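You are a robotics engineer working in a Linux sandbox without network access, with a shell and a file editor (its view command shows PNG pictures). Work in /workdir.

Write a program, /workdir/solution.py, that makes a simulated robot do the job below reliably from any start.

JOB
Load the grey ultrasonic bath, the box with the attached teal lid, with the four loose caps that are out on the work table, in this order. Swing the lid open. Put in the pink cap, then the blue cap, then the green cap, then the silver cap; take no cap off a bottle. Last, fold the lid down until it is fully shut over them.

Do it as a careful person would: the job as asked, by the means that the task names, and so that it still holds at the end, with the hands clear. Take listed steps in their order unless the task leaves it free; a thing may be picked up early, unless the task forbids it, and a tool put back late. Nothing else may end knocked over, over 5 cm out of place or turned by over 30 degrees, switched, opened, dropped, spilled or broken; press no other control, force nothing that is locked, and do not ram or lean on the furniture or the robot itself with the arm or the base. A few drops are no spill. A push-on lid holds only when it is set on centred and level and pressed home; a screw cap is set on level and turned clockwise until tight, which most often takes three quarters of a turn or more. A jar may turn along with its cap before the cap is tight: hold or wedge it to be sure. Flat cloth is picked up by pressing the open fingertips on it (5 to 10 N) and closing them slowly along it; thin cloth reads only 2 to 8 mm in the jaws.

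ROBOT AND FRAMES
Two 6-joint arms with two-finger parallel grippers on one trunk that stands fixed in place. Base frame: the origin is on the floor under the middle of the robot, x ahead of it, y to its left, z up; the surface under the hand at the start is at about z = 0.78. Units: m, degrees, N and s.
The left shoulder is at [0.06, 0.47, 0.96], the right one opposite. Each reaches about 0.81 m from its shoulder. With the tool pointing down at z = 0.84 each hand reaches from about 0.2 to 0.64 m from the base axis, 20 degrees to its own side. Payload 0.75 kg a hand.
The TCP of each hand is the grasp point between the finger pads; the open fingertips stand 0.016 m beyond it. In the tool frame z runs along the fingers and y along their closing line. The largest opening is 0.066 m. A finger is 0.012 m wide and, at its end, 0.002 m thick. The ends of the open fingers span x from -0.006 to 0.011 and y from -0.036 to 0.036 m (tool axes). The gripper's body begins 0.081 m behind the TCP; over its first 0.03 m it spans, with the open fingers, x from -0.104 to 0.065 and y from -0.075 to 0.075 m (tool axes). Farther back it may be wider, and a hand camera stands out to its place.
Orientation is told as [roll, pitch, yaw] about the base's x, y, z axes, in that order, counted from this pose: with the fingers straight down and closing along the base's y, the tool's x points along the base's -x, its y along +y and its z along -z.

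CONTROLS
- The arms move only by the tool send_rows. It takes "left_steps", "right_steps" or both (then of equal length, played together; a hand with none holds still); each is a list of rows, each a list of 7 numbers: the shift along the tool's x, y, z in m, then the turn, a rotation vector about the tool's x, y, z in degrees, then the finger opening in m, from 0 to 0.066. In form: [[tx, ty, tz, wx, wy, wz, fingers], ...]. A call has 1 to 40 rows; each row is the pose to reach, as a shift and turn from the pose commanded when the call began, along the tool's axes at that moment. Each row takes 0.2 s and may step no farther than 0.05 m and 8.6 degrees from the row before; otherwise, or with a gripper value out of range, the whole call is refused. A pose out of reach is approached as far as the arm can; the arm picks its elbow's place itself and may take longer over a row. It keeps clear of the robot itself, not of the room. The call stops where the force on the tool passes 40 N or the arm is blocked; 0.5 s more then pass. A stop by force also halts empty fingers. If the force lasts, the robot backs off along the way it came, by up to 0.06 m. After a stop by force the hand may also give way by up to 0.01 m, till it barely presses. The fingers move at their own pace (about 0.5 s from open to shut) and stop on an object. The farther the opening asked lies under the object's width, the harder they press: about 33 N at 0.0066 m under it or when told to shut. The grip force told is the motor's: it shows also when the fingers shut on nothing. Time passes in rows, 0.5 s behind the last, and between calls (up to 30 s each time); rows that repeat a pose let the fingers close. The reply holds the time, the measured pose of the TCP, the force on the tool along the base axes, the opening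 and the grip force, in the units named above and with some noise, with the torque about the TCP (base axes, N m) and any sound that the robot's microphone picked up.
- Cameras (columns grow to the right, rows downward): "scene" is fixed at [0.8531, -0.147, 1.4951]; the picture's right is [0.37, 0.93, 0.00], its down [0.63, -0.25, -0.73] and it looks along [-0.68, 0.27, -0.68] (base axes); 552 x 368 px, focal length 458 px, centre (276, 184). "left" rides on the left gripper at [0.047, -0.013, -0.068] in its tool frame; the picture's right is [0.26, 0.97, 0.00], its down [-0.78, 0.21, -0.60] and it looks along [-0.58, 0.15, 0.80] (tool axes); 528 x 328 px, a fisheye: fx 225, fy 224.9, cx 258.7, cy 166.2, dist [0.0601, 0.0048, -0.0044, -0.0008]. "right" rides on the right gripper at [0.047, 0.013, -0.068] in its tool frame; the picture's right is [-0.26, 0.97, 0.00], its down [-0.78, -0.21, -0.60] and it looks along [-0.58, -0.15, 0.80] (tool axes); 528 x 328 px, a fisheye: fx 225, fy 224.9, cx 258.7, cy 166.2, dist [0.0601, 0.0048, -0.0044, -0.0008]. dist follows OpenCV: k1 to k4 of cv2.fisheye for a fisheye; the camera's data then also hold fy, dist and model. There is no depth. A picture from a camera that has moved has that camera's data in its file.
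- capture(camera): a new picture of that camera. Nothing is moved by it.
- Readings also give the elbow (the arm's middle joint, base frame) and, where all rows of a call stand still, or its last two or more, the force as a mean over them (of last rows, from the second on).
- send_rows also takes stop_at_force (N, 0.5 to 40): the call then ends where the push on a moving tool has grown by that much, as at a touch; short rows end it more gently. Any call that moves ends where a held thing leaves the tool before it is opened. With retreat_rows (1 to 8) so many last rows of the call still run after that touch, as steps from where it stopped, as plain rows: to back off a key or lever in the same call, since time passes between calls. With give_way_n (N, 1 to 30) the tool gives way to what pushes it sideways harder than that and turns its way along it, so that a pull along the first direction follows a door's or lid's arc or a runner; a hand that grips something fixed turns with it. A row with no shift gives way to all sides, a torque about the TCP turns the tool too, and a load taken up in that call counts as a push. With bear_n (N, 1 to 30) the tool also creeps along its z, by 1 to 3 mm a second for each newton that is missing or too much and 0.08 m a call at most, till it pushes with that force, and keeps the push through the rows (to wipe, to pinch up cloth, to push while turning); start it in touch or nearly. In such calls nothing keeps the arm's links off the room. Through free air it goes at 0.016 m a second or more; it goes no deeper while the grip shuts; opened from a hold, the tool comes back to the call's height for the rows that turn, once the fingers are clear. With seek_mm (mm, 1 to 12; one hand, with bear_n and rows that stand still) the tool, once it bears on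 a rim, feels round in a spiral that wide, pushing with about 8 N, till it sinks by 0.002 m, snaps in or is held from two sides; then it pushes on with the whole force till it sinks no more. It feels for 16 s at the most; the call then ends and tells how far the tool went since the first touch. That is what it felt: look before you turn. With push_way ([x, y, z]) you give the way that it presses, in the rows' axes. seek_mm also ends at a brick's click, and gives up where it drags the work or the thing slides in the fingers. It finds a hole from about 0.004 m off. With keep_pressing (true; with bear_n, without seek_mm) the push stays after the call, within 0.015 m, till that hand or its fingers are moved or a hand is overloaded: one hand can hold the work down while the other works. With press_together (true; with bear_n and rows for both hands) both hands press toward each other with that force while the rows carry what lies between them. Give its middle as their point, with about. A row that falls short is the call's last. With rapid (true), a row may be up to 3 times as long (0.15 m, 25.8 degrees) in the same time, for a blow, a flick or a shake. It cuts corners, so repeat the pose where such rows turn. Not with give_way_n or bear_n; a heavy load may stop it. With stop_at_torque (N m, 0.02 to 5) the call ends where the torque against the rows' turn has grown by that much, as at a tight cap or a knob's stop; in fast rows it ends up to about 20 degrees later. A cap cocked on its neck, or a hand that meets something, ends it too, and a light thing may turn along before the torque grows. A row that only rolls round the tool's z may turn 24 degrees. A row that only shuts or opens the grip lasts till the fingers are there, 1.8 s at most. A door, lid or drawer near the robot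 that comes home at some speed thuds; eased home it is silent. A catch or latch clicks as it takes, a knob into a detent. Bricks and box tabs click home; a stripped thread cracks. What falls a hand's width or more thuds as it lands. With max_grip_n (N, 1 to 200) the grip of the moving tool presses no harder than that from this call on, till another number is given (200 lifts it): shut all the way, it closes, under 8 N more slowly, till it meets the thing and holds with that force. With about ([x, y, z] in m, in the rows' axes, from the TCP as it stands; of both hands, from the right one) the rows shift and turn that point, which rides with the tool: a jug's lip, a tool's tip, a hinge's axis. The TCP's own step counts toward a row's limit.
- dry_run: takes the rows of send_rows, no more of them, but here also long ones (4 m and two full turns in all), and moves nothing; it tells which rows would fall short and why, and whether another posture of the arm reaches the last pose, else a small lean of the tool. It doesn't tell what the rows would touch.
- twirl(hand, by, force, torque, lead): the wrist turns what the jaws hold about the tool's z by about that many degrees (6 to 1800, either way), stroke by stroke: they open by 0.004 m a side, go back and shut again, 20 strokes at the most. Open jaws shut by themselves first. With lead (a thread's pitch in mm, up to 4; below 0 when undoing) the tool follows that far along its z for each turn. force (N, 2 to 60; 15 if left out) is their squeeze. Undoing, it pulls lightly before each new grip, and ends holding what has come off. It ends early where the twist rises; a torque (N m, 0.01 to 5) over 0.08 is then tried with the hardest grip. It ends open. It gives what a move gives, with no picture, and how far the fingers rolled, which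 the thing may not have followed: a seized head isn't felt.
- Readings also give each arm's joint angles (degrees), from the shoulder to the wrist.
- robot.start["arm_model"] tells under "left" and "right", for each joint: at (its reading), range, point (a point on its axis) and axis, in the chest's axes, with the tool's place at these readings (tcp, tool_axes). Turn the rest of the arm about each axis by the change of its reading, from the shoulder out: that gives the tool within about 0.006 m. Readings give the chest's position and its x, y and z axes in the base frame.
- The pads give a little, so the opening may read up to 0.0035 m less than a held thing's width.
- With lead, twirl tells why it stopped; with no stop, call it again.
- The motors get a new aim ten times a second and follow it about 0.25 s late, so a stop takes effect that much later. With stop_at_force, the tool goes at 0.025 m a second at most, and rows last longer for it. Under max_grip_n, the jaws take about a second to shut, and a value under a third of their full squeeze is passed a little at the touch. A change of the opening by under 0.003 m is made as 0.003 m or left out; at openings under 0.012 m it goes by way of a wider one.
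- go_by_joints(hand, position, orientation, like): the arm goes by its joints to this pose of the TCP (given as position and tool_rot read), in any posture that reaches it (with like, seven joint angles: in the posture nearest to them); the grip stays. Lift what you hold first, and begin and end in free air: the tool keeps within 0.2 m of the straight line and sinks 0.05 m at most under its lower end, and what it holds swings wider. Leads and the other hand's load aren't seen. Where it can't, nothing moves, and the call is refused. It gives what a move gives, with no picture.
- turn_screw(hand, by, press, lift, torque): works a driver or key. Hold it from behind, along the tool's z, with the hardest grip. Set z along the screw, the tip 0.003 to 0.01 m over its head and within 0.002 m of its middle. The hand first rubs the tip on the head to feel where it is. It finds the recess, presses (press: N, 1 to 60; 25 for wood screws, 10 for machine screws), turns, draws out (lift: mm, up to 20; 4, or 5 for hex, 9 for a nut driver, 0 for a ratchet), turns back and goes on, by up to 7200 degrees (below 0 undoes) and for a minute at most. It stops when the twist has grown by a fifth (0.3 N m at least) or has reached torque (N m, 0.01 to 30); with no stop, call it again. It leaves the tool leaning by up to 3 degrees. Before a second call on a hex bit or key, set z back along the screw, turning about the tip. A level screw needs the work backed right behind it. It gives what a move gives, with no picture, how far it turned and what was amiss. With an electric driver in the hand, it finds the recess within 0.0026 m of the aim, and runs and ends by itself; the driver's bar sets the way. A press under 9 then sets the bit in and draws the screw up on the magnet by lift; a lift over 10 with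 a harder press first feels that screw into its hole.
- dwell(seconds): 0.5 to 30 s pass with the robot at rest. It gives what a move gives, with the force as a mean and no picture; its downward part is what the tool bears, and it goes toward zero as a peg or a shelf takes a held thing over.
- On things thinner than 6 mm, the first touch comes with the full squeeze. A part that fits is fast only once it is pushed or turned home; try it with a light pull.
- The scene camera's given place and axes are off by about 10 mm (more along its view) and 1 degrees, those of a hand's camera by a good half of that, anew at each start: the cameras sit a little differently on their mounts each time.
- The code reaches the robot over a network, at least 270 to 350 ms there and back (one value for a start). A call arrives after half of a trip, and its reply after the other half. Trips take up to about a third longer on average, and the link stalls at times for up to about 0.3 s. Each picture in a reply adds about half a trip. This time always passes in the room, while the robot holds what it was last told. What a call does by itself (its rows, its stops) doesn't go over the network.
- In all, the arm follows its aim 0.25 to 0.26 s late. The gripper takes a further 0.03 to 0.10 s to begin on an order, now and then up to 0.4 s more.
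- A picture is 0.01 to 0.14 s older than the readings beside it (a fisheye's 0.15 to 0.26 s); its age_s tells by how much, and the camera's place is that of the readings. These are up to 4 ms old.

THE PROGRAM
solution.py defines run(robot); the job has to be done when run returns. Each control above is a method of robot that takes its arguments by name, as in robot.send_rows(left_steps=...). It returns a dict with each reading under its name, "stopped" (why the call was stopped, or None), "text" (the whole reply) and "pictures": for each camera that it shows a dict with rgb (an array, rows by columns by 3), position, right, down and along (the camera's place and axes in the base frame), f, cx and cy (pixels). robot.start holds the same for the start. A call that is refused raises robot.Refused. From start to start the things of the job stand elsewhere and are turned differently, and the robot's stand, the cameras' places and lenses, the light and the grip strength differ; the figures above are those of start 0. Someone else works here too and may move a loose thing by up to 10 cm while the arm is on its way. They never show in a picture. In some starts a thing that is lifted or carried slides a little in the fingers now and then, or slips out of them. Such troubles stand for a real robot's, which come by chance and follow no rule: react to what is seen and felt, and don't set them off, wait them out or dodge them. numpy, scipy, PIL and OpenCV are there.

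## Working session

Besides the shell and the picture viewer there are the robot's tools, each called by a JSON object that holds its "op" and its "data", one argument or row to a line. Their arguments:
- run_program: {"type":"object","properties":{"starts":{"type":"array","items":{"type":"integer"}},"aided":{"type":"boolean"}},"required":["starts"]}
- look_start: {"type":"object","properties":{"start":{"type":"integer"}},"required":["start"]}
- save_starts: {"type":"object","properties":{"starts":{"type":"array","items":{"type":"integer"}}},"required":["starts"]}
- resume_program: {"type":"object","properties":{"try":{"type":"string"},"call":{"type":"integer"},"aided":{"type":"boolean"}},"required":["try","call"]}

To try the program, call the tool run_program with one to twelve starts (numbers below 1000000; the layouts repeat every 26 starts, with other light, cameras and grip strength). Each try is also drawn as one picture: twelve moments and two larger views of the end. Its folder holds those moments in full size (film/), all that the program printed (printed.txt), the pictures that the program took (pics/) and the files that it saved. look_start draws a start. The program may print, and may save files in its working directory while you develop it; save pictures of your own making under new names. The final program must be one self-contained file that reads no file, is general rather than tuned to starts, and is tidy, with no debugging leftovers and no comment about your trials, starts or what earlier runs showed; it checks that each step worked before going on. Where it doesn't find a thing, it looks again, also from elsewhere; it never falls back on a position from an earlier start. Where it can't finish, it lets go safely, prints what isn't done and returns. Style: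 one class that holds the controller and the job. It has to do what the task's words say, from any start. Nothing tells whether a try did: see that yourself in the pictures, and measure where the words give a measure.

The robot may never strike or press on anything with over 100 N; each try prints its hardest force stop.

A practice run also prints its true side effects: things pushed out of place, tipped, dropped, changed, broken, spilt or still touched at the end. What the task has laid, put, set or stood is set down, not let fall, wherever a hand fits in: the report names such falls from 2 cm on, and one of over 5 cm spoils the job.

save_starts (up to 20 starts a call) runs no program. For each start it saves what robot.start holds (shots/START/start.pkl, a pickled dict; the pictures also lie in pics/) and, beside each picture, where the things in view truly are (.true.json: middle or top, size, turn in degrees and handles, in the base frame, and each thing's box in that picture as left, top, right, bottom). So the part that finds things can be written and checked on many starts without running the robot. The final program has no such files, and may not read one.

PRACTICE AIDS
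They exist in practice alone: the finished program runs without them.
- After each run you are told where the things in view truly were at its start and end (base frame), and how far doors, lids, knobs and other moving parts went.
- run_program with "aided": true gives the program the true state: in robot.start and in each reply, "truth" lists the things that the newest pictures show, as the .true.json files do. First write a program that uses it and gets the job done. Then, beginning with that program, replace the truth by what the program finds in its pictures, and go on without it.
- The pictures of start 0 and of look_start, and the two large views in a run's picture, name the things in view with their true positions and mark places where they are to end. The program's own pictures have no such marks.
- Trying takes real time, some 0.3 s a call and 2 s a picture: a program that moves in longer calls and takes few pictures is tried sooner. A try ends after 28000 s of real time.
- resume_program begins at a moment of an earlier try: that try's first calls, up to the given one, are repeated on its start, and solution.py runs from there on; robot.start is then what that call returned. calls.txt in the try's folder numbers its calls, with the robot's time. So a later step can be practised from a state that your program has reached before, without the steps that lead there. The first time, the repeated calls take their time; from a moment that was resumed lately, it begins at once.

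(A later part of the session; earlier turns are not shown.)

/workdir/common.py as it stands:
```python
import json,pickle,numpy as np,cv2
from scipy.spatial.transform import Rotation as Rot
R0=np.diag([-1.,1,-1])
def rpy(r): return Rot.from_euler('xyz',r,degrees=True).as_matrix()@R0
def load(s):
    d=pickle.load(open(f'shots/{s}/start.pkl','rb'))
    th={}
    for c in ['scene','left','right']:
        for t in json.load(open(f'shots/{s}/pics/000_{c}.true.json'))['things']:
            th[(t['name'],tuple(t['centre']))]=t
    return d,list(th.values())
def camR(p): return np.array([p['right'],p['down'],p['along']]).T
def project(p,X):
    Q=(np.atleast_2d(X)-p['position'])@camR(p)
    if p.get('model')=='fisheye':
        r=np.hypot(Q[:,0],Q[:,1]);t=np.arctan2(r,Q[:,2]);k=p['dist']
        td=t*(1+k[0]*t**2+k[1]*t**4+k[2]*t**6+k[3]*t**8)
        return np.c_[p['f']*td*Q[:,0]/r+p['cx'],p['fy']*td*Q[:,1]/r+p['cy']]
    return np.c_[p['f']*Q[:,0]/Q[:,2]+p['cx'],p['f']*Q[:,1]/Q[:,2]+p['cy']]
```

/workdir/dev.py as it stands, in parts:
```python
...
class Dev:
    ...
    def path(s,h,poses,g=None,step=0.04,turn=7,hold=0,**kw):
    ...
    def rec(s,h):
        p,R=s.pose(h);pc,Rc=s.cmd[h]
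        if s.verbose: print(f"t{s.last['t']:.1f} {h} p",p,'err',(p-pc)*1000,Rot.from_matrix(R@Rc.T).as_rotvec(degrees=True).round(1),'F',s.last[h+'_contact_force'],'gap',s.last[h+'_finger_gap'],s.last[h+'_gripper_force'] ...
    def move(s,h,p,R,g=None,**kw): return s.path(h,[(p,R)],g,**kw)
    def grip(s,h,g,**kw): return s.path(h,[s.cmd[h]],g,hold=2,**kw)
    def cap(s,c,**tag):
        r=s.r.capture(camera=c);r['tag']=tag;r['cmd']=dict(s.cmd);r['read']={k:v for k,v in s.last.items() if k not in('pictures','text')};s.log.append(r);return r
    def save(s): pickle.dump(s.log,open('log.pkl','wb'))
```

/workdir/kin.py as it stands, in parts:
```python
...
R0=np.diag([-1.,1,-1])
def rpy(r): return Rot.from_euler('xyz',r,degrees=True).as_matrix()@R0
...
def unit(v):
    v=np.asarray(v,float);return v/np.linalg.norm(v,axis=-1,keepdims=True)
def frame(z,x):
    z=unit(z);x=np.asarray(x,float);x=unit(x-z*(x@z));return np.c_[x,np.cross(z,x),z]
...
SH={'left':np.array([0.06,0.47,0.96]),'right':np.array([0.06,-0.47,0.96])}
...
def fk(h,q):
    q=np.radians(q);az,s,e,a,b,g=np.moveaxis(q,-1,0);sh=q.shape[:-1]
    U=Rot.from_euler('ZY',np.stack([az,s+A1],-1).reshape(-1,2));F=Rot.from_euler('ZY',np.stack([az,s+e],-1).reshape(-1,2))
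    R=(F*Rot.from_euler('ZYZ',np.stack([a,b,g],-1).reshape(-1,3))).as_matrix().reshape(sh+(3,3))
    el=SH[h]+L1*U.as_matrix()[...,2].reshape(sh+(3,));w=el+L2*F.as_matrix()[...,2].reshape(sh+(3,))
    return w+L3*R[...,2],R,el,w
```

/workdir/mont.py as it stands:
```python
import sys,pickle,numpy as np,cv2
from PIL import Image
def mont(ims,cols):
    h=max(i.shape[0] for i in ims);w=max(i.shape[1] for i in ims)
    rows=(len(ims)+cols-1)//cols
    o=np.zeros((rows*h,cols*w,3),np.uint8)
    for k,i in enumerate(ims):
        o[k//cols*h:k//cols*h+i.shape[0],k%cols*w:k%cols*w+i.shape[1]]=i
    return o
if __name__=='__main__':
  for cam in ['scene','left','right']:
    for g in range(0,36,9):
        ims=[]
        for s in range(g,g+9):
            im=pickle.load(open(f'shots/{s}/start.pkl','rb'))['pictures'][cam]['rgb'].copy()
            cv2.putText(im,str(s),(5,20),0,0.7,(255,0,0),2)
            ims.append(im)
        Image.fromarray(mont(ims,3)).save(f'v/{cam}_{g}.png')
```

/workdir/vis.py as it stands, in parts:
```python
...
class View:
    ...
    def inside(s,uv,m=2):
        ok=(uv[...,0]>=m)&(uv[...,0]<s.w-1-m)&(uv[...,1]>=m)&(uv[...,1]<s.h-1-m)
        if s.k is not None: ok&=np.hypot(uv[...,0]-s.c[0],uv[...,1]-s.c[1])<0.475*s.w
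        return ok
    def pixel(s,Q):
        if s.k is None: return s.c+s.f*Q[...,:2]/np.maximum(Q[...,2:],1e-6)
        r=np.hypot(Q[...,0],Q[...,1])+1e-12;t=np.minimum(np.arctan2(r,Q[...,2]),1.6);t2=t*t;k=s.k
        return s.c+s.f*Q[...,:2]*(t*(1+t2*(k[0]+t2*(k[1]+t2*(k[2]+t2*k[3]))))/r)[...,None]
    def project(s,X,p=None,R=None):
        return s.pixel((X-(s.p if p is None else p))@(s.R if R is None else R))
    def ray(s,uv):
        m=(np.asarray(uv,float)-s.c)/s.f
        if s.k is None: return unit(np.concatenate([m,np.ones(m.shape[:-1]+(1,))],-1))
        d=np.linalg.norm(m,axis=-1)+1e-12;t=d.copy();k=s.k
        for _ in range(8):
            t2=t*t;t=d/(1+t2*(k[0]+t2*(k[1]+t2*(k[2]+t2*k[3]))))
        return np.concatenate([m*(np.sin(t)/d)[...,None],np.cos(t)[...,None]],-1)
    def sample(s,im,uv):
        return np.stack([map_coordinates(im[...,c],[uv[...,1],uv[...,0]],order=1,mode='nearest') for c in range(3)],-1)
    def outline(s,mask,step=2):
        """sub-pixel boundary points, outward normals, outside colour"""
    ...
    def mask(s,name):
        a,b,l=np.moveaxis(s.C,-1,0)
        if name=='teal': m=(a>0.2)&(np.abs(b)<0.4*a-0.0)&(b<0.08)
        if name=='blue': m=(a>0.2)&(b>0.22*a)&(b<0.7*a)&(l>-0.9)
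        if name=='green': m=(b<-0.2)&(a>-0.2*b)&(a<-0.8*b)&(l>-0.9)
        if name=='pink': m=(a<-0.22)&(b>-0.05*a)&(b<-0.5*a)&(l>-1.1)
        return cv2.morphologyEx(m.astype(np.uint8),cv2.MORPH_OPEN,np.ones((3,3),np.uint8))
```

View /workdir/v/a.png

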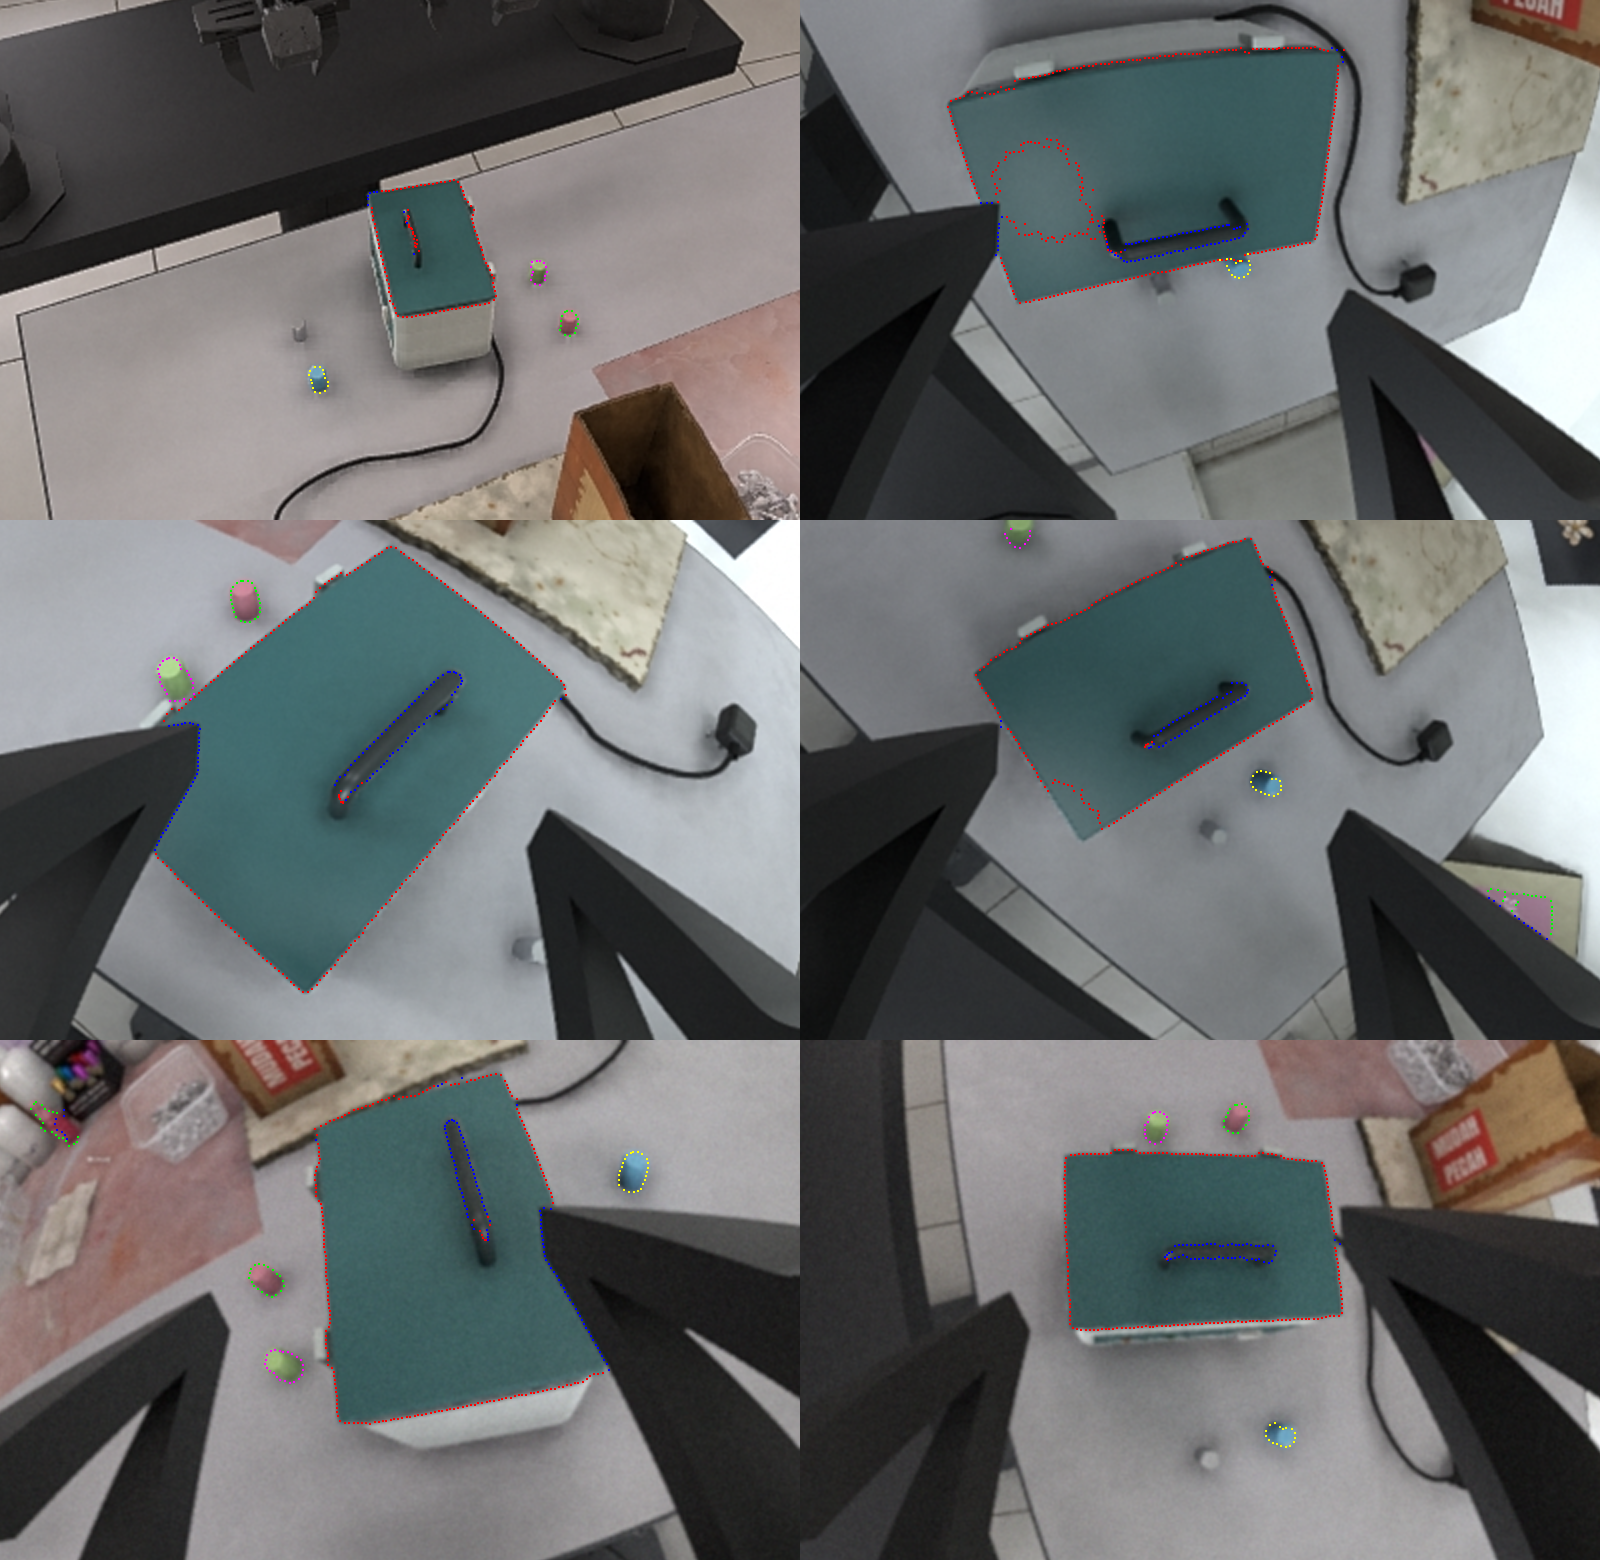

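```bash
cd /workdir; cat > fitpose.py <<'E'
import pickle,sys
from vis import *
from kin import *
from scipy.optimize import least_squares
np.set_printoptions(precision=3,suppress=True,linewidth=200)
def box_outline(c,Rb,half,eye):
    """silhouette edges of a box as (A,B)"""
    e=Rb.T@(eye-c);out=[]
    for k in range(3):
        i,j=(k+1)%3,(k+2)%3
        for si in(-1,1):
            for sj in(-1,1):
                if (si*e[i]>half[i])!=(sj*e[j]>half[j]):
                    a=np.zeros(3);a[i]=si*half[i];a[j]=sj*half[j];b=a.copy();a[k]=-half[k];b[k]=half[k]
                    A,B=c+Rb@a,c+Rb@b
                    out.append((A,B) if np.cross(A-eye,B-eye)@(c-eye)<0 else (B,A))
    return np.array(out)
def teal(v):
    a,b,l=np.moveaxis(v.C,-1,0)
    m=(a>0.14)&(np.abs(b)<0.35*a)&(b<0.08)
    return cv2.morphologyEx(m.astype(np.uint8),cv2.MORPH_OPEN,np.ones((3,3),np.uint8))
def prep(pic,truth):
    v=View(pic);v.teal=teal(v);P,N,O=v.outline(v.teal)
    ok=(O[:,2]>-0.7)&(O[:,0]<0.1);P,N=P[ok],N[ok];v.r=v.ray(P);v.o=unit(v.ray(P+0.1*N)-v.r)
    v.blobs={}
    for n in['pink','blue','green']:
        m=v.mask(n);k,lab,st,ce=cv2.connectedComponentsWithStats(m);v.blobs[n]=[]
        for i in range(1,k):
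            if not 20<st[i,4]<1500: continue
            P,N,O=v.outline(lab==i,1)
            if len(P)<12 or (O[:,2]<-0.9).mean()>0.15 or (O[:,0]>0.25).mean()>0.15 or not v.inside(P,6).all(): continue
            v.blobs[n].append((P.min(0)+P.max(0))/2)
    return v
def world(truth):
    T={t['name']:t for t in truth};l=T['bath lid'];piv=np.array(l['pivot']);b=T['ultrasonic bath']
    yaw=(b['yaw']+((np.degrees(np.arctan2(-l['axis'][1],-l['axis'][0]))-b['yaw']+180)%360-180)*0.6)
    B=Rot.from_euler('z',yaw,degrees=True).as_matrix()
    c=(piv-B@[0,0.060,0]+l['centre']+B@[0,0.002,0]+b['centre']-B@[0,0.003,0]+l['handles'][0]+B@[0,0.02,0])/4;c[2]=0
    caps={}
    for t in truth:
        if t['name']=='spray cap':
            x,y=t['centre'][:2];caps['blue' if y<0 else 'pink' if round(x,2) in(0.49,0.54) else 'green']=np.array([x,y,0.7935])
    return c,B,caps
def pose(v,x): return v.p+x[:3]*0.01,Rot.from_rotvec(x[3:6]*0.02).as_matrix()@v.R
def lidbox(W,dims): return W[0]+W[1]@[0,dims[2],0.9025],W[1],np.array([dims[0],dims[1],0.0015])
def assign(v,x,W,dims,tol):
    p,R=pose(v,x);S=box_outline(*lidbox(W,dims),p);Q=unit((S-p)@R);n=unit(np.cross(Q[:,0],Q[:,1]))
    d=np.abs(v.r@n.T)*v.f[0];ok=(v.o@n.T>0.9)&(v.r@np.cross(n,Q[:,0]).T>0.005-tol/v.f[0]/2)&(v.r@np.cross(Q[:,1],n).T>0.005-tol/v.f[0]/2)&(np.linalg.norm(S[:,0]-S[:,1],axis=1)>0.01)
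    d[~ok]=1e9;j=d.argmin(1);i=np.nonzero(d.min(1)<tol)[0]
    c,B,h=lidbox(W,dims);Sl=(S-c)@B/h
    cm=[]
    for k,X in W[2].items():
        u=v.project(X,p,R)
        for b in v.blobs[k]:
            if np.linalg.norm(b-u)<tol*1.5+2: cm.append((X,b))
    return i,Sl[j[i]],cm
def resid(v,x,W,dims,A):
    i,Sl,cm=A;p,R=pose(v,x);c,B,h=lidbox(W,dims);Q=((Sl*h)@B.T+c-p)@R;n=unit(np.cross(Q[:,0],Q[:,1]))
    r=[(v.r[i]*n).sum(1)*v.f[0]/1.0]+[(v.project(X,p,R)-b)/0.5 for X,b in cm]
    return np.concatenate(r+[x/4])
def fit(v,W,dims):
    c,B,h=lidbox(W,dims);g=np.mgrid[-1:1:15j,-1:1:11j].reshape(2,-1).T;X=c+np.c_[g*h[:2],0*g[:,0]]@B.T
    uv=v.project(X);best=None
    a=v.C;dark=(a[...,2]<-0.7)&(v.teal==0);sc=np.pad(np.where(v.teal>0,1,np.where(dark,0.3,-1.)),200,constant_values=0.3)
    sh=np.mgrid[-45:46:3,-45:46:3].reshape(2,-1).T;u=np.clip((uv[None]+sh[:,None]).astype(int)+200,0,[v.w+399,v.h+399])
    s=sh[(sc[u[...,1],u[...,0]].mean(1)-1e-3*np.linalg.norm(sh,axis=1)).argmax()]
    m=uv.mean(0);x=np.zeros(6);x[3:]=v.R@np.cross(v.ray(m+s),v.ray(m))/0.02
    for tol in[16,10,6,3,2]:
        A=assign(v,x,W,dims,tol);x=least_squares(lambda x:resid(v,x,W,dims,A),x,loss='soft_l1').x
    return x,A
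if __name__=='__main__':
    dims=np.array([0.089,0.056,-0.002]);allv=[]
    for s in [2,6,9,13,19]:
        log=pickle.load(open(f'runs/009_start{s}/log.pkl','rb'));W=world(__import__('common').load(s)[1])
        for r in log:
            if r['tag'].get('kind')!='view': continue
            h,pic=list(r['pictures'].items())[0];v=prep(pic,None);x,A=fit(v,W,dims)
            del v.rgb,v.smooth,v.C,v.teal,v.pic
            allv.append([s,h,r['read'],v,W,x,A])
    for it in range(3):
        H=np.zeros((3,3));g=np.zeros(3)
        for e in allv:
            s,h,rd,v,W,x,A=e
            if len(A[2])<2: continue
            o=least_squares(lambda y:resid(v,y[:6],W,dims+y[6:]*0.001,A),np.r_[x,0,0,0],max_nfev=1,loss='linear');J=o.jac;r=o.fun;w=1/np.sqrt(1+r*r)
            M=J.T@(J*w[:,None]);b=J.T@(r*w);K=M[6:,:6]@np.linalg.inv(M[:6,:6]);H+=M[6:,6:]-K@M[:6,6:];g+=b[6:]-K@b[:6]
        dims=dims-np.linalg.solve(H,g)*0.001;print(dims*1000)
        for e in allv:
            s,h,rd,v,W,x,A=e;A=assign(v,x,W,dims,2);o=least_squares(lambda x:resid(v,x,W,dims,A),x,loss='soft_l1');e[5]=o.x;e[6]=A;e[7:]=[o.jac.T@o.jac,np.median(np.abs(o.fun))]
    pickle.dump([(e[0],e[1],e[2],e[3].p,e[3].R,e[5],e[7],e[8],len(e[6][0]),len(e[6][2])) for e in allv],open('poses.pkl','wb'))
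    for e in allv[:48:2]: print(e[0],e[1],e[5][:3]*10,np.degrees(e[5][3:]*0.02).round(1),len(e[6][0]),len(e[6][2]),round(e[8],2))
E
time python3 fitpose.py
```

```text
[88.4   55.852 -0.953]Traceback (most recent call last):
  File "/workdir/fitpose.py", line 83, in <module>
    s,h,rd,v,W,x,A=e
    ^^^^^^^^^^^^^^
ValueError: too many values to unpack (expected 7)

real	0m12.502s
user	0m12.284s
sys	0m0.669s
```

```bash
cd /workdir; sed -i 's/s,h,rd,v,W,x,A=e$/s,h,rd,v,W,x,A=e[:7]/; s/s,h,rd,v,W,x,A=e;/s,h,rd,v,W,x,A=e[:7];/' fitpose.py; time python3 fitpose.py
```

```text
[88.4   55.852 -0.953]
[88.251 55.841 -0.723]
[88.197 55.815 -0.645]
2 left [-4.335 -5.81  18.885] [ 1.5 -0.6 -2.8] 125 3 0.18
2 left [-24.811 -73.145   7.181] [15.9 -8.2  2. ] 108 0 0.44
2 left [-15.881  -2.878   8.29 ] [ 1.8 -3.3 -1.7] 141 3 0.39
2 left [-2.731  3.944 11.211] [ 0.7 -1.9 -2.4] 162 0 0.11
2 left [-14.72    0.875   7.398] [ 2.5 -2.9 -1.8] 162 3 0.18
2 left [-2.987  4.455  6.452] [ 0.7 -2.6 -2.5] 142 0 0.12
2 left [-2.907 -3.034 15.433] [ 1.8 -2.2 -2.4] 202 2 0.19
2 left [-2.637  3.18   5.985] [ 1.  -2.9 -2.4] 140 0 0.13
2 left [ -5.621 -11.814  17.355] [ 2.1 -1.4 -2.4] 201 0 0.18
2 left [-1.14   1.146 12.928] [ 1.9 -3.  -1.9] 167 0 0.2
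2 left [-8.045 -9.038 16.75 ] [ 1.4 -0.1 -2.3] 128 2 0.27
2 left [-3.136  7.127 11.429] [ 0.8 -1.4 -2.7] 201 2 0.19
2 right [-1.843 10.119 -1.091] [-2.1 -5.   2.6] 120 1 0.2
2 right [-5.583 12.209 -0.198] [-1.  -5.2  1.3] 214 3 0.11
2 right [-6.146 12.987 -1.227] [-1.  -4.4  3.2] 185 0 0.12
2 right [-3.926 12.935  1.287] [-1.  -4.2  4.6] 146 1 0.32
2 right [-10.266  13.052   7.943] [-0.8 -4.1  4. ] 168 3 0.23
2 right [-6.417 12.933 -1.761] [ 0.1 -4.2  5.3] 140 0 0.16
2 right [-6.763 11.537  1.234] [-1.3 -5.1  2.5] 198 1 0.17
2 right [-7.105 14.267 -1.408] [-0.6 -3.   5.3] 171 0 0.18
2 right [-12.747  19.945   6.426] [-3.  -4.5  4.3] 213 0 0.13
2 right [-4.287 15.55  -5.026] [-1.3 -6.   2.4] 120 0 0.15
2 right [-7.479 14.989 -2.339] [-1.1 -4.5  2.6] 169 0 0.19
2 right [-8.615 11.987  6.619] [-3.3 -5.2  2.2] 135 0 0.13
real	0m13.212s
user	0m13.264s
sys	0m0.486s
```

```bash
cd /workdir; cat > errmodel.py <<'E'
import pickle,sys
from kin import *
import common,fitpose
from scipy.optimize import least_squares
np.set_printoptions(precision=2,suppress=True,linewidth=200)
D=[e for e in pickle.load(open('poses.pkl','rb')) if e[7]<0.3 and e[8]>110]
Ws={s:fitpose.world(common.load(s)[1]) for s in set(e[0] for e in D)}
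def axes(h,q):
    p,R,el,w=fk(h,q);az=np.radians(q[0]);y=np.array([-np.sin(az),np.cos(az),0]);f=unit(w-el);z=R[:,2]
    b=Rot.from_rotvec(f*np.radians(q[3])).apply(y)
    A=np.array([[0,0,1],y,y,f,b,z]);O=np.array([SH[h],SH[h],el,el,w,w])
    m=[(1,0.8,SH[h]+0.7*(el-SH[h])),(2,0.32,el+0.13*f),(3,0.41,el+0.25*f),(4,0.115,w+0.046*z),(5,0.65,w+0.1*z-0.022*R[:,0])]
    tau=np.array([sum(A[j]@np.cross(c-O[j],[0,0,-9.81*mm]) for k,mm,c in m if k>=j) for j in range(6)])
    return A,O,tau,R
rows=[];prev={}
for s,h,rd,p,R,x,H,med,n,nc in D:
    q=np.array(rd[h+'_joint angles'])[[0,1,3,4,5,6]]*([-1,1,1,-1,1,-1] if h=='left' else 1)
    A,O,tau,Rt=axes(h,q)
    J=np.r_[np.cross(A,p-O).T/0.01,A.T/0.02]*np.radians(1)
    M=np.zeros((6,6));M[:3,:3]=Rt*0.1;M[3:,3:]=Rt*np.radians(1)/0.02
    C=np.linalg.inv(H)*0.5+np.diag([.1,.1,.1,.1,.1,.1])**2
    # error of lid centre in hand
    c=Ws[s][0]+[0,0,0.91];K=np.c_[np.eye(3)*10,20*np.cross(np.eye(3),c-p).T]
    dq=np.sign(q-prev.get((s,h),q));prev[s,h]=q
    rows.append((s,h,J,M,tau,x,np.linalg.cholesky(np.linalg.inv(C)).T,K,q,dq,Rt,p))
keys=sorted(set((r[0],r[1]) for r in rows))
def trial(name,glob,loc=None,show=False):
    G=[glob(r) for r in rows];Lc=[np.c_[r[2]*2,r[3]*[5,5,5,.6,.6,.6]] if loc is None else np.c_[r[2]*2,r[3]*[5,5,5,.6,.6,.6],loc(r)] for r in rows]
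    ng=G[0].shape[1];nl=Lc[0].shape[1];X=np.zeros((len(rows),6,ng+nl*len(keys)))
    for i,r in enumerate(rows):
        k=keys.index(r[:2]);X[i,:,:ng]=G[i];X[i,:,ng+nl*k:ng+nl*k+nl]=Lc[i]
    Y=np.array([r[5] for r in rows]);L=np.array([r[6] for r in rows]);K=np.array([r[7] for r in rows]);w=np.ones(len(rows))
    pr=np.r_[np.full(ng,0.01),np.ones(nl*len(keys))]
    for it in range(6):
        A=(L@X*w[:,None,None]).reshape(-1,X.shape[2]);b=((L@Y[...,None])*w[:,None,None]).ravel()
        Hh=A.T@A+np.diag(pr);t=np.linalg.solve(Hh,A.T@b);E=Y-X@t;chi=np.linalg.norm((L@E[...,None])[...,0],axis=1);w=1/np.sqrt(1+(chi/4)**2)
    e=(K@E[...,None])[...,0];ee=np.linalg.norm(e,axis=1)
    print(name,'chi',np.median(chi).round(2),'lid err mm',np.percentile(ee,[50,75,90,97]),'rot',np.degrees(0.02*np.median(np.abs(E[:,3:]),0)),'glob',t[:ng],'+-',np.sqrt(np.diag(np.linalg.inv(Hh)))[:ng])
    if show:
        for k,key in enumerate(keys): u=t[ng+nl*k:ng+nl*k+nl];print(key,u[:6]*2,u[6:12]*[5,5,5,.6,.6,.6],u[12:])
    return E,e
print(len(rows))
trial('none',lambda r:np.zeros((6,1)))
trial('flex',lambda r:(r[2]*r[4])[:,1:])
trial('flex+play',lambda r:np.c_[(r[2]*r[4])[:,1:],(r[2]*np.tanh(r[4]/0.05))[:,3:]])
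trial('flex+hyst',lambda r:np.c_[(r[2]*r[4])[:,1:],r[2]*r[9]])
trial('flex+locgain',lambda r:(r[2]*r[4])[:,1:],lambda r:r[2]*r[8]/90)
trial('flex+locflex',lambda r:(r[2]*r[4])[:,1:],lambda r:r[2]*r[4]*[0,.2,.3,1,1,3],True)
trial('flex+locsin',lambda r:(r[2]*r[4])[:,1:],lambda r:np.c_[r[2]*np.sin(np.radians(r[8])),r[2]*np.cos(np.radians(r[8]))]*0.5)
E
python3 errmodel.py
```

```text
224
none chi 4.04 lid err mm [1.59 2.39 3.05 4.19] rot [0.34 0.44 0.16] glob [0.] +- [10.]
flex chi 3.96 lid err mm [1.76 2.53 3.34 4.58] rot [0.37 0.41 0.15] glob [-0.04 -0.28  0.51  0.48  2.74] +- [0.01 0.1  0.07 0.15 0.33]
flex+play chi 3.96 lid err mm [1.74 2.5  3.39 4.6 ] rot [0.36 0.41 0.15] glob [-0.04 -0.27  0.69  0.42  3.58 -0.06  0.02 -0.07] +- [0.01 0.1  0.13 0.19 1.52 0.03 0.04 0.12]
flex+hyst chi 3.94 lid err mm [1.81 2.5  3.34 4.65] rot [0.37 0.41 0.15] glob [-0.03 -0.27  0.52  0.49  2.72 -0.01 -0.03 -0.01  0.01  0.    0.03] +- [0.01 0.1  0.08 0.16 0.33 0.01 0.01 0.02 0.02 0.02 0.01]
flex+locgain chi 3.61 lid err mm [1.53 2.23 2.88 4.05] rot [0.33 0.37 0.15] glob [-0.06 -0.15  0.62  0.75  2.14] +- [0.04 0.11 0.17 0.16 0.36]
flex+locflex chi 3.63 lid err mm [1.68 2.46 3.05 4.24] rot [0.35 0.35 0.14] glob [-0.05 -0.31  0.49  0.47  2.87] +- [0.06 0.14 0.32 0.35 1.  ]
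(2, 'left') [-0.78 -0.6   1.36  1.56 -0.7   1.8 ] [ 0.67  5.07 -8.45  0.19  0.13  0.08] [0.   0.1  0.35 0.74 0.45 0.08]
(2, 'right') [ 1.96  0.34  0.79 -3.61 -2.1  -1.16] [ 0.03  4.58 -0.55 -0.28 -0.27 -0.15] [ 0.    0.1   0.37  0.33 -1.65 -0.39]
(6, 'left') [ 0.27 -0.81  1.19 -2.14 -1.32  1.57] [-6.01  4.3   9.98 -0.02  0.01  0.09] [ 0.    0.37  0.42  0.44 -0.88  0.02]
(6, 'right') [ 0.91 -0.03  1.41 -0.49 -1.72  2.39] [-11.65  -1.13   3.6   -0.45  -0.01   0.2 ] [ 0.   -0.07 -0.28  1.06  0.52  1.34]
(9, 'left') [-2.49  2.1   0.84  5.92 -0.6  -0.92] [-5.9   5.45 -0.77 -0.14 -0.23 -0.13] [ 0.   -0.53 -0.81 -0.2  -0.56 -0.19]
(9, 'right') [-0.58  0.44  1.53  2.07 -0.61 -2.21] [-4.91  2.79  0.99 -0.47 -0.24 -0.27] [ 0.   -0.11 -0.4  -0.47  0.67 -0.25]
(13, 'left') [-0.21  1.52 -0.22  1.72  1.29 -0.71] [-4.17  3.55 -0.88 -0.8   0.55 -0.06] [ 0.   -0.27  0.34 -0.65  0.52  0.19]
(13, 'right') [ 0.98  2.81  0.32 -2.29 -0.42  0.65] [-2.02  3.34 -7.71  0.06 -0.24  0.03] [ 0.   -0.25 -0.89 -2.32  0.11  0.34]
(19, 'left') [ 0.18 -0.2   0.26 -1.26 -0.14 -0.61] [-5.8  -4.86  3.43  0.34  0.08 -0.03] [0.   0.33 0.43 0.51 0.44 0.19]
(19, 'right') [ 0.96 -0.89  1.04 -1.75 -0.83  0.98] [ 0.63 -0.82 -6.86 -0.05 -0.02  0.1 ] [ 0.    0.33  0.47  0.57  0.37 -1.24]
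flex+locsin chi 3.44 lid err mm [1.6  2.19 2.95 3.99] rot [0.32 0.36 0.15] glob [-0.09 -0.27  0.58  0.86  1.78] +- [0.03 0.11 0.17 0.17 0.4 ]
```

```bash
cd /workdir; cat > fingers.py <<'E'
import pickle,sys
from vis import *
from kin import *
import common
from scipy.optimize import least_squares
from mont import mont
from PIL import Image
np.set_printoptions(precision=2,suppress=True,linewidth=200)
def nominal(h):
    Rs=[];ps=[]
    for s in range(40):
        d,_=common.load(s);p=d['pictures'][h];R=rpy(d[h+'_tool_rot']);Rs.append(R.T@common.camR(p));ps.append(R.T@(p['position']-d[h+'_position']))
    return np.mean(ps,0),Rot.from_matrix(Rs).mean().as_matrix()
NOM={h:nominal(h) for h in['left','right']}
# mm: xu,yu,z,xl,yl, dux,duy, dlx,dly
G0=np.array([8,1,12,-3,0,9,12,-10,3.])
def segs(G,gap):
    G=G/1000;out=[]
    for sg in(1,-1):
        U=np.array([G[0],gap/2+G[1],G[2]]);L=np.array([G[3],gap/2+G[4],G[2]]);U2=U+[G[5],G[6],-0.028];L2=L+[G[7],G[8],-0.028]
        S=np.array([[U2,U],[U,L],[L,L2]])*[1,sg,1]
        out+=list(S if sg>0 else S[:,::-1])
    return np.array(out)
def cam(h,x): return NOM[h][0]+x[:3]*0.005,Rot.from_rotvec(np.radians(0.4)*x[3:]).as_matrix()@NOM[h][1]
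def pts(G,gap):
    S=segs(G,gap);o=[];T=[];I=[]
    for i,(A,B) in enumerate(S):
        t=np.linspace(0.25,0.75,4) if i%3==1 else np.linspace(0.08,0.92,12)
        o.append(A+t[:,None]*(B-A));T.append(np.tile(unit(B-A),(len(t),1)));I+=[i]*len(t)
    return np.concatenate(o),np.concatenate(T),np.array(I)
def find(v,h,gap,G):
    X,T,I=pts(G,gap);L=v.C[...,2]
    g=np.mgrid[-3.2:3.3:0.3,-3.2:3.3:0.3,-3.2:3.3:0.4].reshape(3,-1).T;P=NOM[h][0]+g*0.005;R=NOM[h][1]
    uv=v.pixel((X[None]-P[:,None])@R);t=unit(v.pixel((X[None]+T*1e-4-P[:,None])@R)-uv);n=np.stack([-t[...,1],t[...,0]],-1)*SGN
    def at(u): u=np.clip(u.round().astype(int),0,[v.w-1,v.h-1]);return L[u[...,1],u[...,0]]
    sc=np.clip(at(uv+4*n)-at(uv-4*n),-0.2,0.7).mean(1);x=np.r_[g[sc.argmax()],0,0,0]
    for reach in[6,3]:
        p,R=cam(h,x);uv=v.project(X,p,R);t=unit(v.project(X+T*1e-4,p,R)-uv);n=np.stack([-t[...,1],t[...,0]],-1)*SGN
        ts=np.arange(-reach-1,reach+1.1,0.25);prof=v.sample(v.smooth,uv[:,None]+ts[:,None]*n[:,None]).mean(-1);gr=prof[:,6:]-prof[:,:-6];ts=ts[3:-3]
        w=np.maximum(gr-0.7*gr.max(1,keepdims=True),0)+1e-9;E=uv+n*((w*ts).sum(1)/w.sum(1))[:,None];ok=gr.max(1)>20
        A=(v.ray(E[ok]),I[ok],gap)
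        x=least_squares(lambda x:np.r_[res(h,x,G,A),x],x,loss='soft_l1').x
    return x,A,sc.max(),E[ok]
def res(h,x,G,A):
    p,R=cam(h,x);Q=(segs(G,A[2])-p)@R;n=unit(np.cross(Q[:,0],Q[:,1]));return (A[0]*n[A[1]]).sum(1)*225/0.5
SGN=1
if __name__=='__main__':
    print(NOM)
    items=[]
    for s in range(40):
        d,_=common.load(s)
        for h in['left','right']: items.append((s,h,[(View(d['pictures'][h]),0.066)]))
    for s in [2,6,9,13,19]:
        log=pickle.load(open(f'runs/009_start{s}/log.pkl','rb'))
        for h in['left','right']: items.append((s,h,[(View(r['pictures'][h]),r['read'][h+'_finger_gap']) for r in log if r['tag'].get('kind')=='fingers' and h in r['pictures']][:2]))
    G=G0.copy();v=items[0][2][0][0];a=find(v,'left',0.066,G)[2];SGN=-1;b=find(v,'left',0.066,G)[2];SGN=1 if a>b else -1;print(SGN,a,b)
    for it in range(4):
        F=[[find(v,h,g,G) for v,g in vs] for s,h,vs in items]
        for k in range(2):
            H=np.eye(9)*1e-2;gg=np.zeros(9);xs=[];rs=[]
            for (s,h,vs),f in zip(items,F):
                fun=lambda y:np.concatenate([res(h,y[:6],G+y[6:],a[1]) for a in f]+[y[:6]])
                x=least_squares(lambda x:fun(np.r_[x,np.zeros(9)]),f[0][0],loss='soft_l1').x;xs.append(x)
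                o=least_squares(fun,np.r_[x,np.zeros(9)],max_nfev=1);J=o.jac;r=o.fun;w=1/np.sqrt(1+r*r);w[-6:]=1;rs.append(np.median(np.abs(r))/2)
                M=J.T@(J*w[:,None]);b=J.T@(r*w);K=M[6:,:6]@np.linalg.inv(M[:6,:6]);H+=M[6:,6:]-K@M[:6,6:];gg+=b[6:]-K@b[:6]
            G=G-np.linalg.solve(H,gg)
        xs=np.array(xs);print(G,'mean',xs.mean(0)*[5,5,5,.4,.4,.4],'sd',xs.std(0)*[5,5,5,.4,.4,.4],np.percentile(rs,[50,90,100]))
    for (s,h,vs),x in list(zip(items,xs))[80:]: print(s,h,x*[5,5,5,.4,.4,.4])
    ims=[]
    for i in np.argsort(rs)[[10,45,-4,-3,-2,-1]]:
        s,h,vs=items[i];v,g=vs[0];im=cv2.resize(v.pic['rgb'],None,fx=2,fy=2,interpolation=cv2.INTER_CUBIC)
        for u in v.project(pts(G,g)[0],*cam(h,xs[i])): cv2.circle(im,tuple((u*2+0.5).round().astype(int)),1,(255,0,0),-1)
        ims.append(im[150:450,220:820])
    Image.fromarray(mont(ims,2)).save('v/a.png')
E
time python3 fingers.py
```

```text
{'left': (array([ 0.05, -0.01, -0.07]), array([[ 0.26, -0.78, -0.58],
       [ 0.97,  0.21,  0.15],
       [-0.  , -0.6 ,  0.8 ]])), 'right': (array([ 0.05,  0.01, -0.07]), array([[-0.26, -0.78, -0.58],
       [ 0.97, -0.21, -0.15],
       [ 0.  , -0.6 ,  0.8 ]]))}
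1 0.6619548 0.22131589
[ 9.25  0.48 15.66 -1.12 -0.02  5.45 13.13 -9.98  2.75] mean [-0.51  0.5  -0.32 -0.04  0.12 -0.07] sd [4.59 3.79 6.66 0.45 0.36 0.49] [0.11 0.18 0.39]
[ 9.22  0.26 16.05 -0.95  0.04  5.33 13.6  -9.49  2.47] mean [-0.03  0.51 -0.07 -0.    0.04 -0.03] sd [4.62 3.85 6.2  0.29 0.3  0.61] [0.09 0.15 0.33]
[ 9.24  0.23 15.97 -0.92  0.02  5.36 13.54 -9.53  2.51] mean [-0.03  0.52 -0.07 -0.01  0.04  0.01] sd [4.61 3.8  6.18 0.3  0.31 0.5 ] [0.09 0.15 0.32]
[ 9.23  0.23 15.97 -0.92  0.02  5.36 13.54 -9.54  2.51] mean [-0.03  0.51 -0.06 -0.02  0.03  0.01] sd [4.6  3.8  6.19 0.29 0.29 0.47] [0.09 0.15 0.32]
2 left [  3.92   4.9  -10.96   0.1   -0.22  -0.05]
2 right [ 0.17  3.7   0.1  -0.45 -0.23  0.52]
6 left [-4.87  4.61 12.38  0.12 -0.13 -0.4 ]
6 right [-10.4   -1.12   3.63  -0.26   0.04   0.19]
9 left [-4.86  5.29  1.06 -0.23 -0.21 -0.01]
9 right [-4.03  3.59  2.17 -0.45 -0.33  0.13]
13 left [-1.1   3.12 -0.12 -0.79  0.12  0.36]
13 right [-2.11  1.36 -0.69 -0.44 -0.25 -0.1 ]
19 left [-2.78 -6.33  5.2   0.54 -0.33  0.21]
19 right [  1.57  -1.02 -10.23  -0.12  -0.1    0.55]
real	0m38.025s
user	0m33.650s
sys	0m4.468s
```

View /workdir/v/a.png

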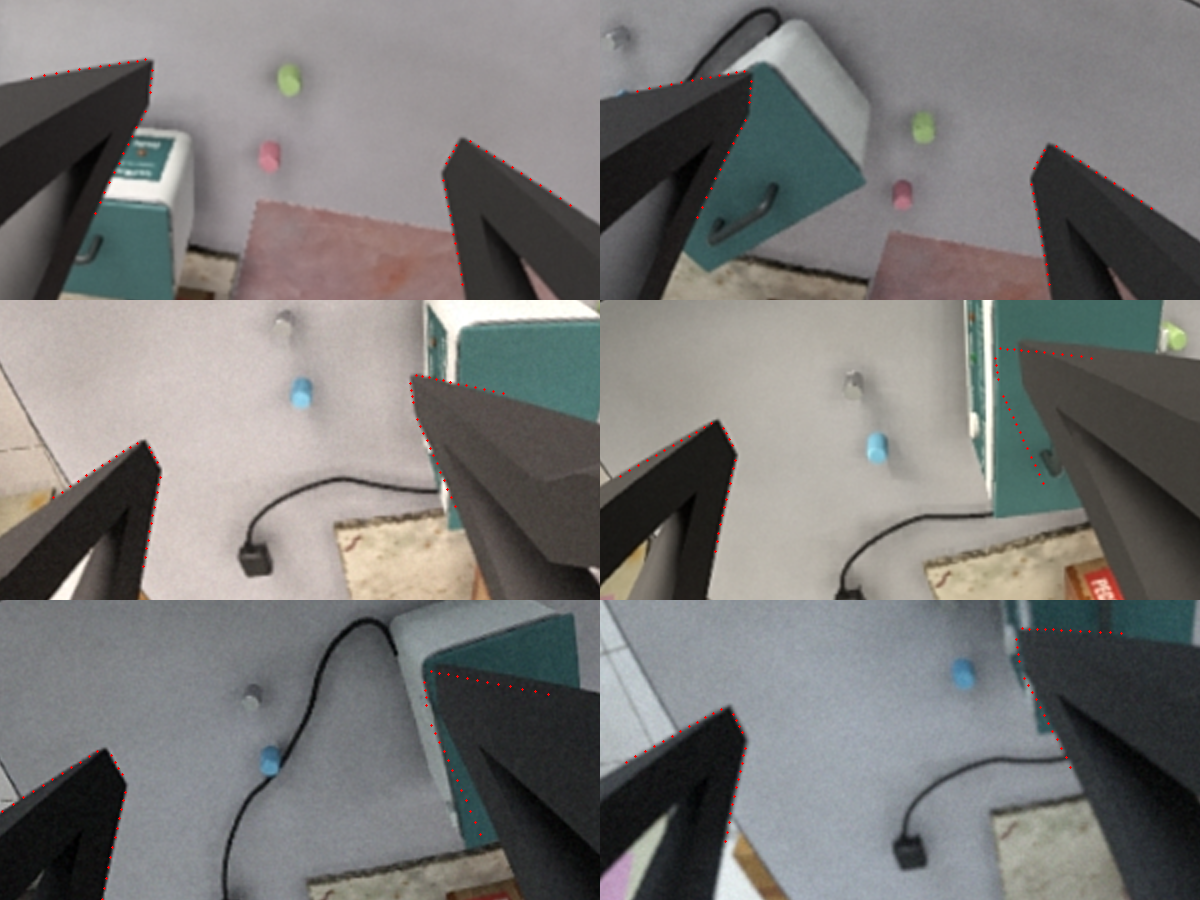

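```bash
cd /workdir; cat > solution.py <<'E'
import sys;sys.path.insert(0,'/workdir')
from dev import *
def run(robot):
    d=Dev(robot)
    T={t['name']:t for t in robot.start['truth']}
    b=T['ultrasonic bath'];B=Rot.from_euler('z',b['yaw'],degrees=True).as_matrix();piv=np.array(T['bath lid']['pivot'])
    def lid(c): return [t['now'] for t in c['truth'] if t['name']=='bath lid']
    def P(th,al,be,back=0,dz=0):
        th,al,be=np.radians([th,al,be])
        bar=piv+B@(0.08*np.array([0,-np.cos(th),np.sin(th)])+0.029*np.array([0,np.sin(th),np.cos(th)]))
        z=B@(np.cos(be)*np.array([0,-np.sin(al),-np.cos(al)])+np.sin(be)*np.array([-1,0,0]))
        return bar-back*z+[0,-0.006,dz],frame(z,B@[1,0,0])
    h='right'
    d.move('left',[0.35,0.3,1.1],R0)
    d.move(h,*P(0,22,35,0.1),hold=2)
    d.move(h,*P(0,22,35,0.002),hold=2,step=0.02)
    d.grip(h,0,max_grip_n=8)
    last=0
    for top in [45,50,55,60,65,70,75,80]:
        d.path(h,[P(t,22+t*0.2,35,0.002,dz=min(t/2000,0.01)) for t in range(last,top+1,5)],hold=2);last=top;a=lid(d.cap('scene'))
        d.grip(h,0.02);robot.dwell(seconds=2);print(top,a,lid(d.cap('scene')),end=' | ')
        d.grip(h,0)
    d.path(h,[P(t,22+t*0.2,35,0.002,dz=0.01) for t in range(80,106,5)],hold=2)
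    d.grip(h,0.02);print(lid(d.cap('scene')))
    d.move(h,*P(100,42,35,0.1),hold=2)
    d.move(h,[0.35,-0.25,1.1],R0)
    d.log=[]
    for p,z,x in [([0.40,0.04,1.03],[0.1,-0.1,-1],[-1,.3,0]),([0.43,0.05,0.98],[0.1,-0.3,-1],[-1,.3,0]),([0.47,0.09,0.99],[0.1,-0.5,-1],[-.5,1,0]),([0.48,0.03,0.96],[0.1,-0.4,-1],[-.2,1,0]),([0.48,0.16,0.93],[0.1,-0.7,-1],[-.2,1,0]),([0.45,0.16,0.88],[0.1,-0.4,-1],[-.2,1,0])]:
        d.move('left',p,frame(z,x),hold=3);d.cap('left')
    d.move('left',[0.35,0.3,1.1],R0)
    for p,z,x in [([0.37,-0.22,0.95],[0.1,0.1,-1],[-1,-.3,0]),([0.375,-0.21,0.87],[0.1,0.2,-1],[-1,-.3,0]),([0.38,-0.2,0.84],[0.1,0.2,-1],[-1,-.3,0]),([0.38,-0.2,0.86],[0.4,0.4,-1],[-1,-.5,0]),([0.45,-0.21,0.87],[0.1,0.2,-1],[-1,-.3,0]),([0.45,-0.2,0.84],[0.1,0.2,-1],[-1,-.3,0])]:
        d.move('right',p,frame(z,x),hold=3);d.cap('right')
    d.cap('scene')
    d.save()
E
```

```text
(no output)
```

{"op": "run_program", "data": {
  "starts": [2,28],
  "aided": true
}}

```text
start 2: the program ran to its end; ended at 132 s after 83 calls; force stops 0; side effects: none; picture: runs/010_start2/film.png
truly, at the start (base frame, m): bath lid middle [0.489, -0.005, 0.903], turned to -0.0 degrees (shut 0.0, open 100.0); spray cap middle [0.49, 0.1, 0.794], turned -90.0 degrees; spray cap middle [0.449, -0.201, 0.794], turned -89.0 degrees; spray cap middle [0.41, 0.1, 0.794], turned -90.0 degrees; roll-on cap middle [0.38, -0.2, 0.794], turned -90.0 degrees; bath start button middle [0.451, 0.055, 0.836], slid to -0.0 (shut 0.0, open 0.003); ultrasonic bath middle [0.489, -0.01, 0.842], turned 176.0 degrees; ultrasonic bath cord middle [0.471, -0.194, 0.791]
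truly, at the end (base frame, m): bath lid middle [0.489, -0.005, 0.903], turned to -0.0 degrees (shut 0.0, open 100.0); spray cap middle [0.49, 0.1, 0.794], turned -90.0 degrees; spray cap middle [0.449, -0.201, 0.794], turned -89.0 degrees; spray cap middle [0.41, 0.1, 0.794], turned -90.0 degrees; roll-on cap middle [0.38, -0.2, 0.794], turned -90.0 degrees; ultrasonic bath cord middle [0.471, -0.194, 0.791]; ultrasonic bath middle [0.489, -0.01, 0.842], turned 176.0 degrees; ultrasonic bath plug middle [0.65, -0.3, 0.801], turned -90.0 degrees; bath start button middle [0.451, 0.056, 0.836], slid to -0.0 (shut 0.0, open 0.003); chipped board middle [0.783, -0.054, 0.786], turned -90.0 degrees; taped carton middle [0.761, 0.02, 0.894], turned -90.0 degrees; vial stopper middle [0.765, 0.127, 0.785], turned -85.0 degrees
truly, parts that move: bath lid turns from 0 (shut) to 100 (open) degrees: -0 at the start, -0 to 37.4 on the way, -0 at the end; bath start button slides from 0 (shut) to 3 (open) mm: -0 at the start, -0 to -0 on the way, -0 at the end
45 [37.4] [-0.0] | 50 [-0.0] [-0.0] | 55 [-0.0] [-0.0] | 60 [-0.0] [-0.0] | 65 [-0.0] [-0.0] | 70 [-0.0] [-0.0] | 75 [-0.0] [-0.0] | 80 [-0.0] [-0.0] | [-0.0]

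start 28: the program ran to its end; ended at 138 s after 83 calls; force stops 0; side effects: none; picture: runs/010_start28/film.png
truly, at the start (base frame, m): bath lid middle [0.489, -0.005, 0.903], turned to -0.0 degrees (shut 0.0, open 100.0); spray cap middle [0.49, 0.1, 0.794], turned -90.0 degrees; spray cap middle [0.449, -0.201, 0.794], turned -89.0 degrees; spray cap middle [0.41, 0.1, 0.794], turned -90.0 degrees; roll-on cap middle [0.38, -0.2, 0.794], turned -90.0 degrees; bath start button middle [0.451, 0.056, 0.836], slid to -0.0 (shut 0.0, open 0.003); ultrasonic bath middle [0.489, -0.01, 0.842], turned 176.0 degrees; ultrasonic bath cord middle [0.471, -0.194, 0.791]
truly, at the end (base frame, m): bath lid middle [0.489, -0.005, 0.903], turned to -0.0 degrees (shut 0.0, open 100.0); spray cap middle [0.49, 0.1, 0.794], turned -90.0 degrees; spray cap middle [0.449, -0.201, 0.794], turned -89.0 degrees; spray cap middle [0.41, 0.1, 0.794], turned -90.0 degrees; roll-on cap middle [0.38, -0.2, 0.794], turned -90.0 degrees; ultrasonic bath cord middle [0.471, -0.194, 0.791]; ultrasonic bath middle [0.489, -0.01, 0.842], turned 176.0 degrees; ultrasonic bath plug middle [0.65, -0.3, 0.801], turned -90.0 degrees; bath start button middle [0.451, 0.056, 0.836], slid to -0.0 (shut 0.0, open 0.003); chipped board middle [0.783, -0.053, 0.786], turned -90.0 degrees; taped carton middle [0.761, 0.02, 0.894], turned -90.0 degrees; vial stopper middle [0.765, 0.127, 0.785], turned -85.0 degrees
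truly, parts that move: bath lid turns from 0 (shut) to 100 (open) degrees: -0 at the start, -0 to 36.8 on the way, -0 at the end; bath start button slides from 0 (shut) to 3 (open) mm: -0 at the start, -0 to -0 on the way, -0 at the end
45 [36.8] [-0.0] | 50 [-0.0] [-0.0] | 55 [-0.0] [-0.0] | 60 [-0.0] [-0.0] | 65 [-0.0] [-0.0] | 70 [-0.0] [-0.0] | 75 [-0.0] [-0.0] | 80 [-0.0] [-0.0] | [-0.0]
```

```bash
cd /workdir; python3 - <<'E'
s=open('solution.py').read()
s=s.replace("""    for top in [45,50,55,60,65,70,75,80]:
        d.path(h,[P(t,22+t*0.2,35,0.002,dz=min(t/2000,0.01)) for t in range(last,top+1,5)],hold=2);last=top;a=lid(d.cap('scene'))
        d.grip(h,0.02);robot.dwell(seconds=2);print(top,a,lid(d.cap('scene')),end=' | ')
        d.grip(h,0)
""","""    for top in [80,76,72,68,64,60,56,52,48]:
        d.path(h,[P(t,22+t*0.2,35,0.002,dz=min(t/2000,0.01) if top==80 else 0) for t in np.linspace(last,top,1+abs(top-last)//4)],hold=2);last=top;a=lid(d.cap('scene'))
        d.grip(h,0.016);robot.dwell(seconds=2);b=lid(d.cap('scene'));print(top,a,b,end=' | ')
        d.grip(h,0)
        if b[0]<a[0]-1.5: break
""").replace("range(80,106,5)","range(last,106,5)")
open('solution.py','w').write(s)
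E
```

```text
(no output)
```

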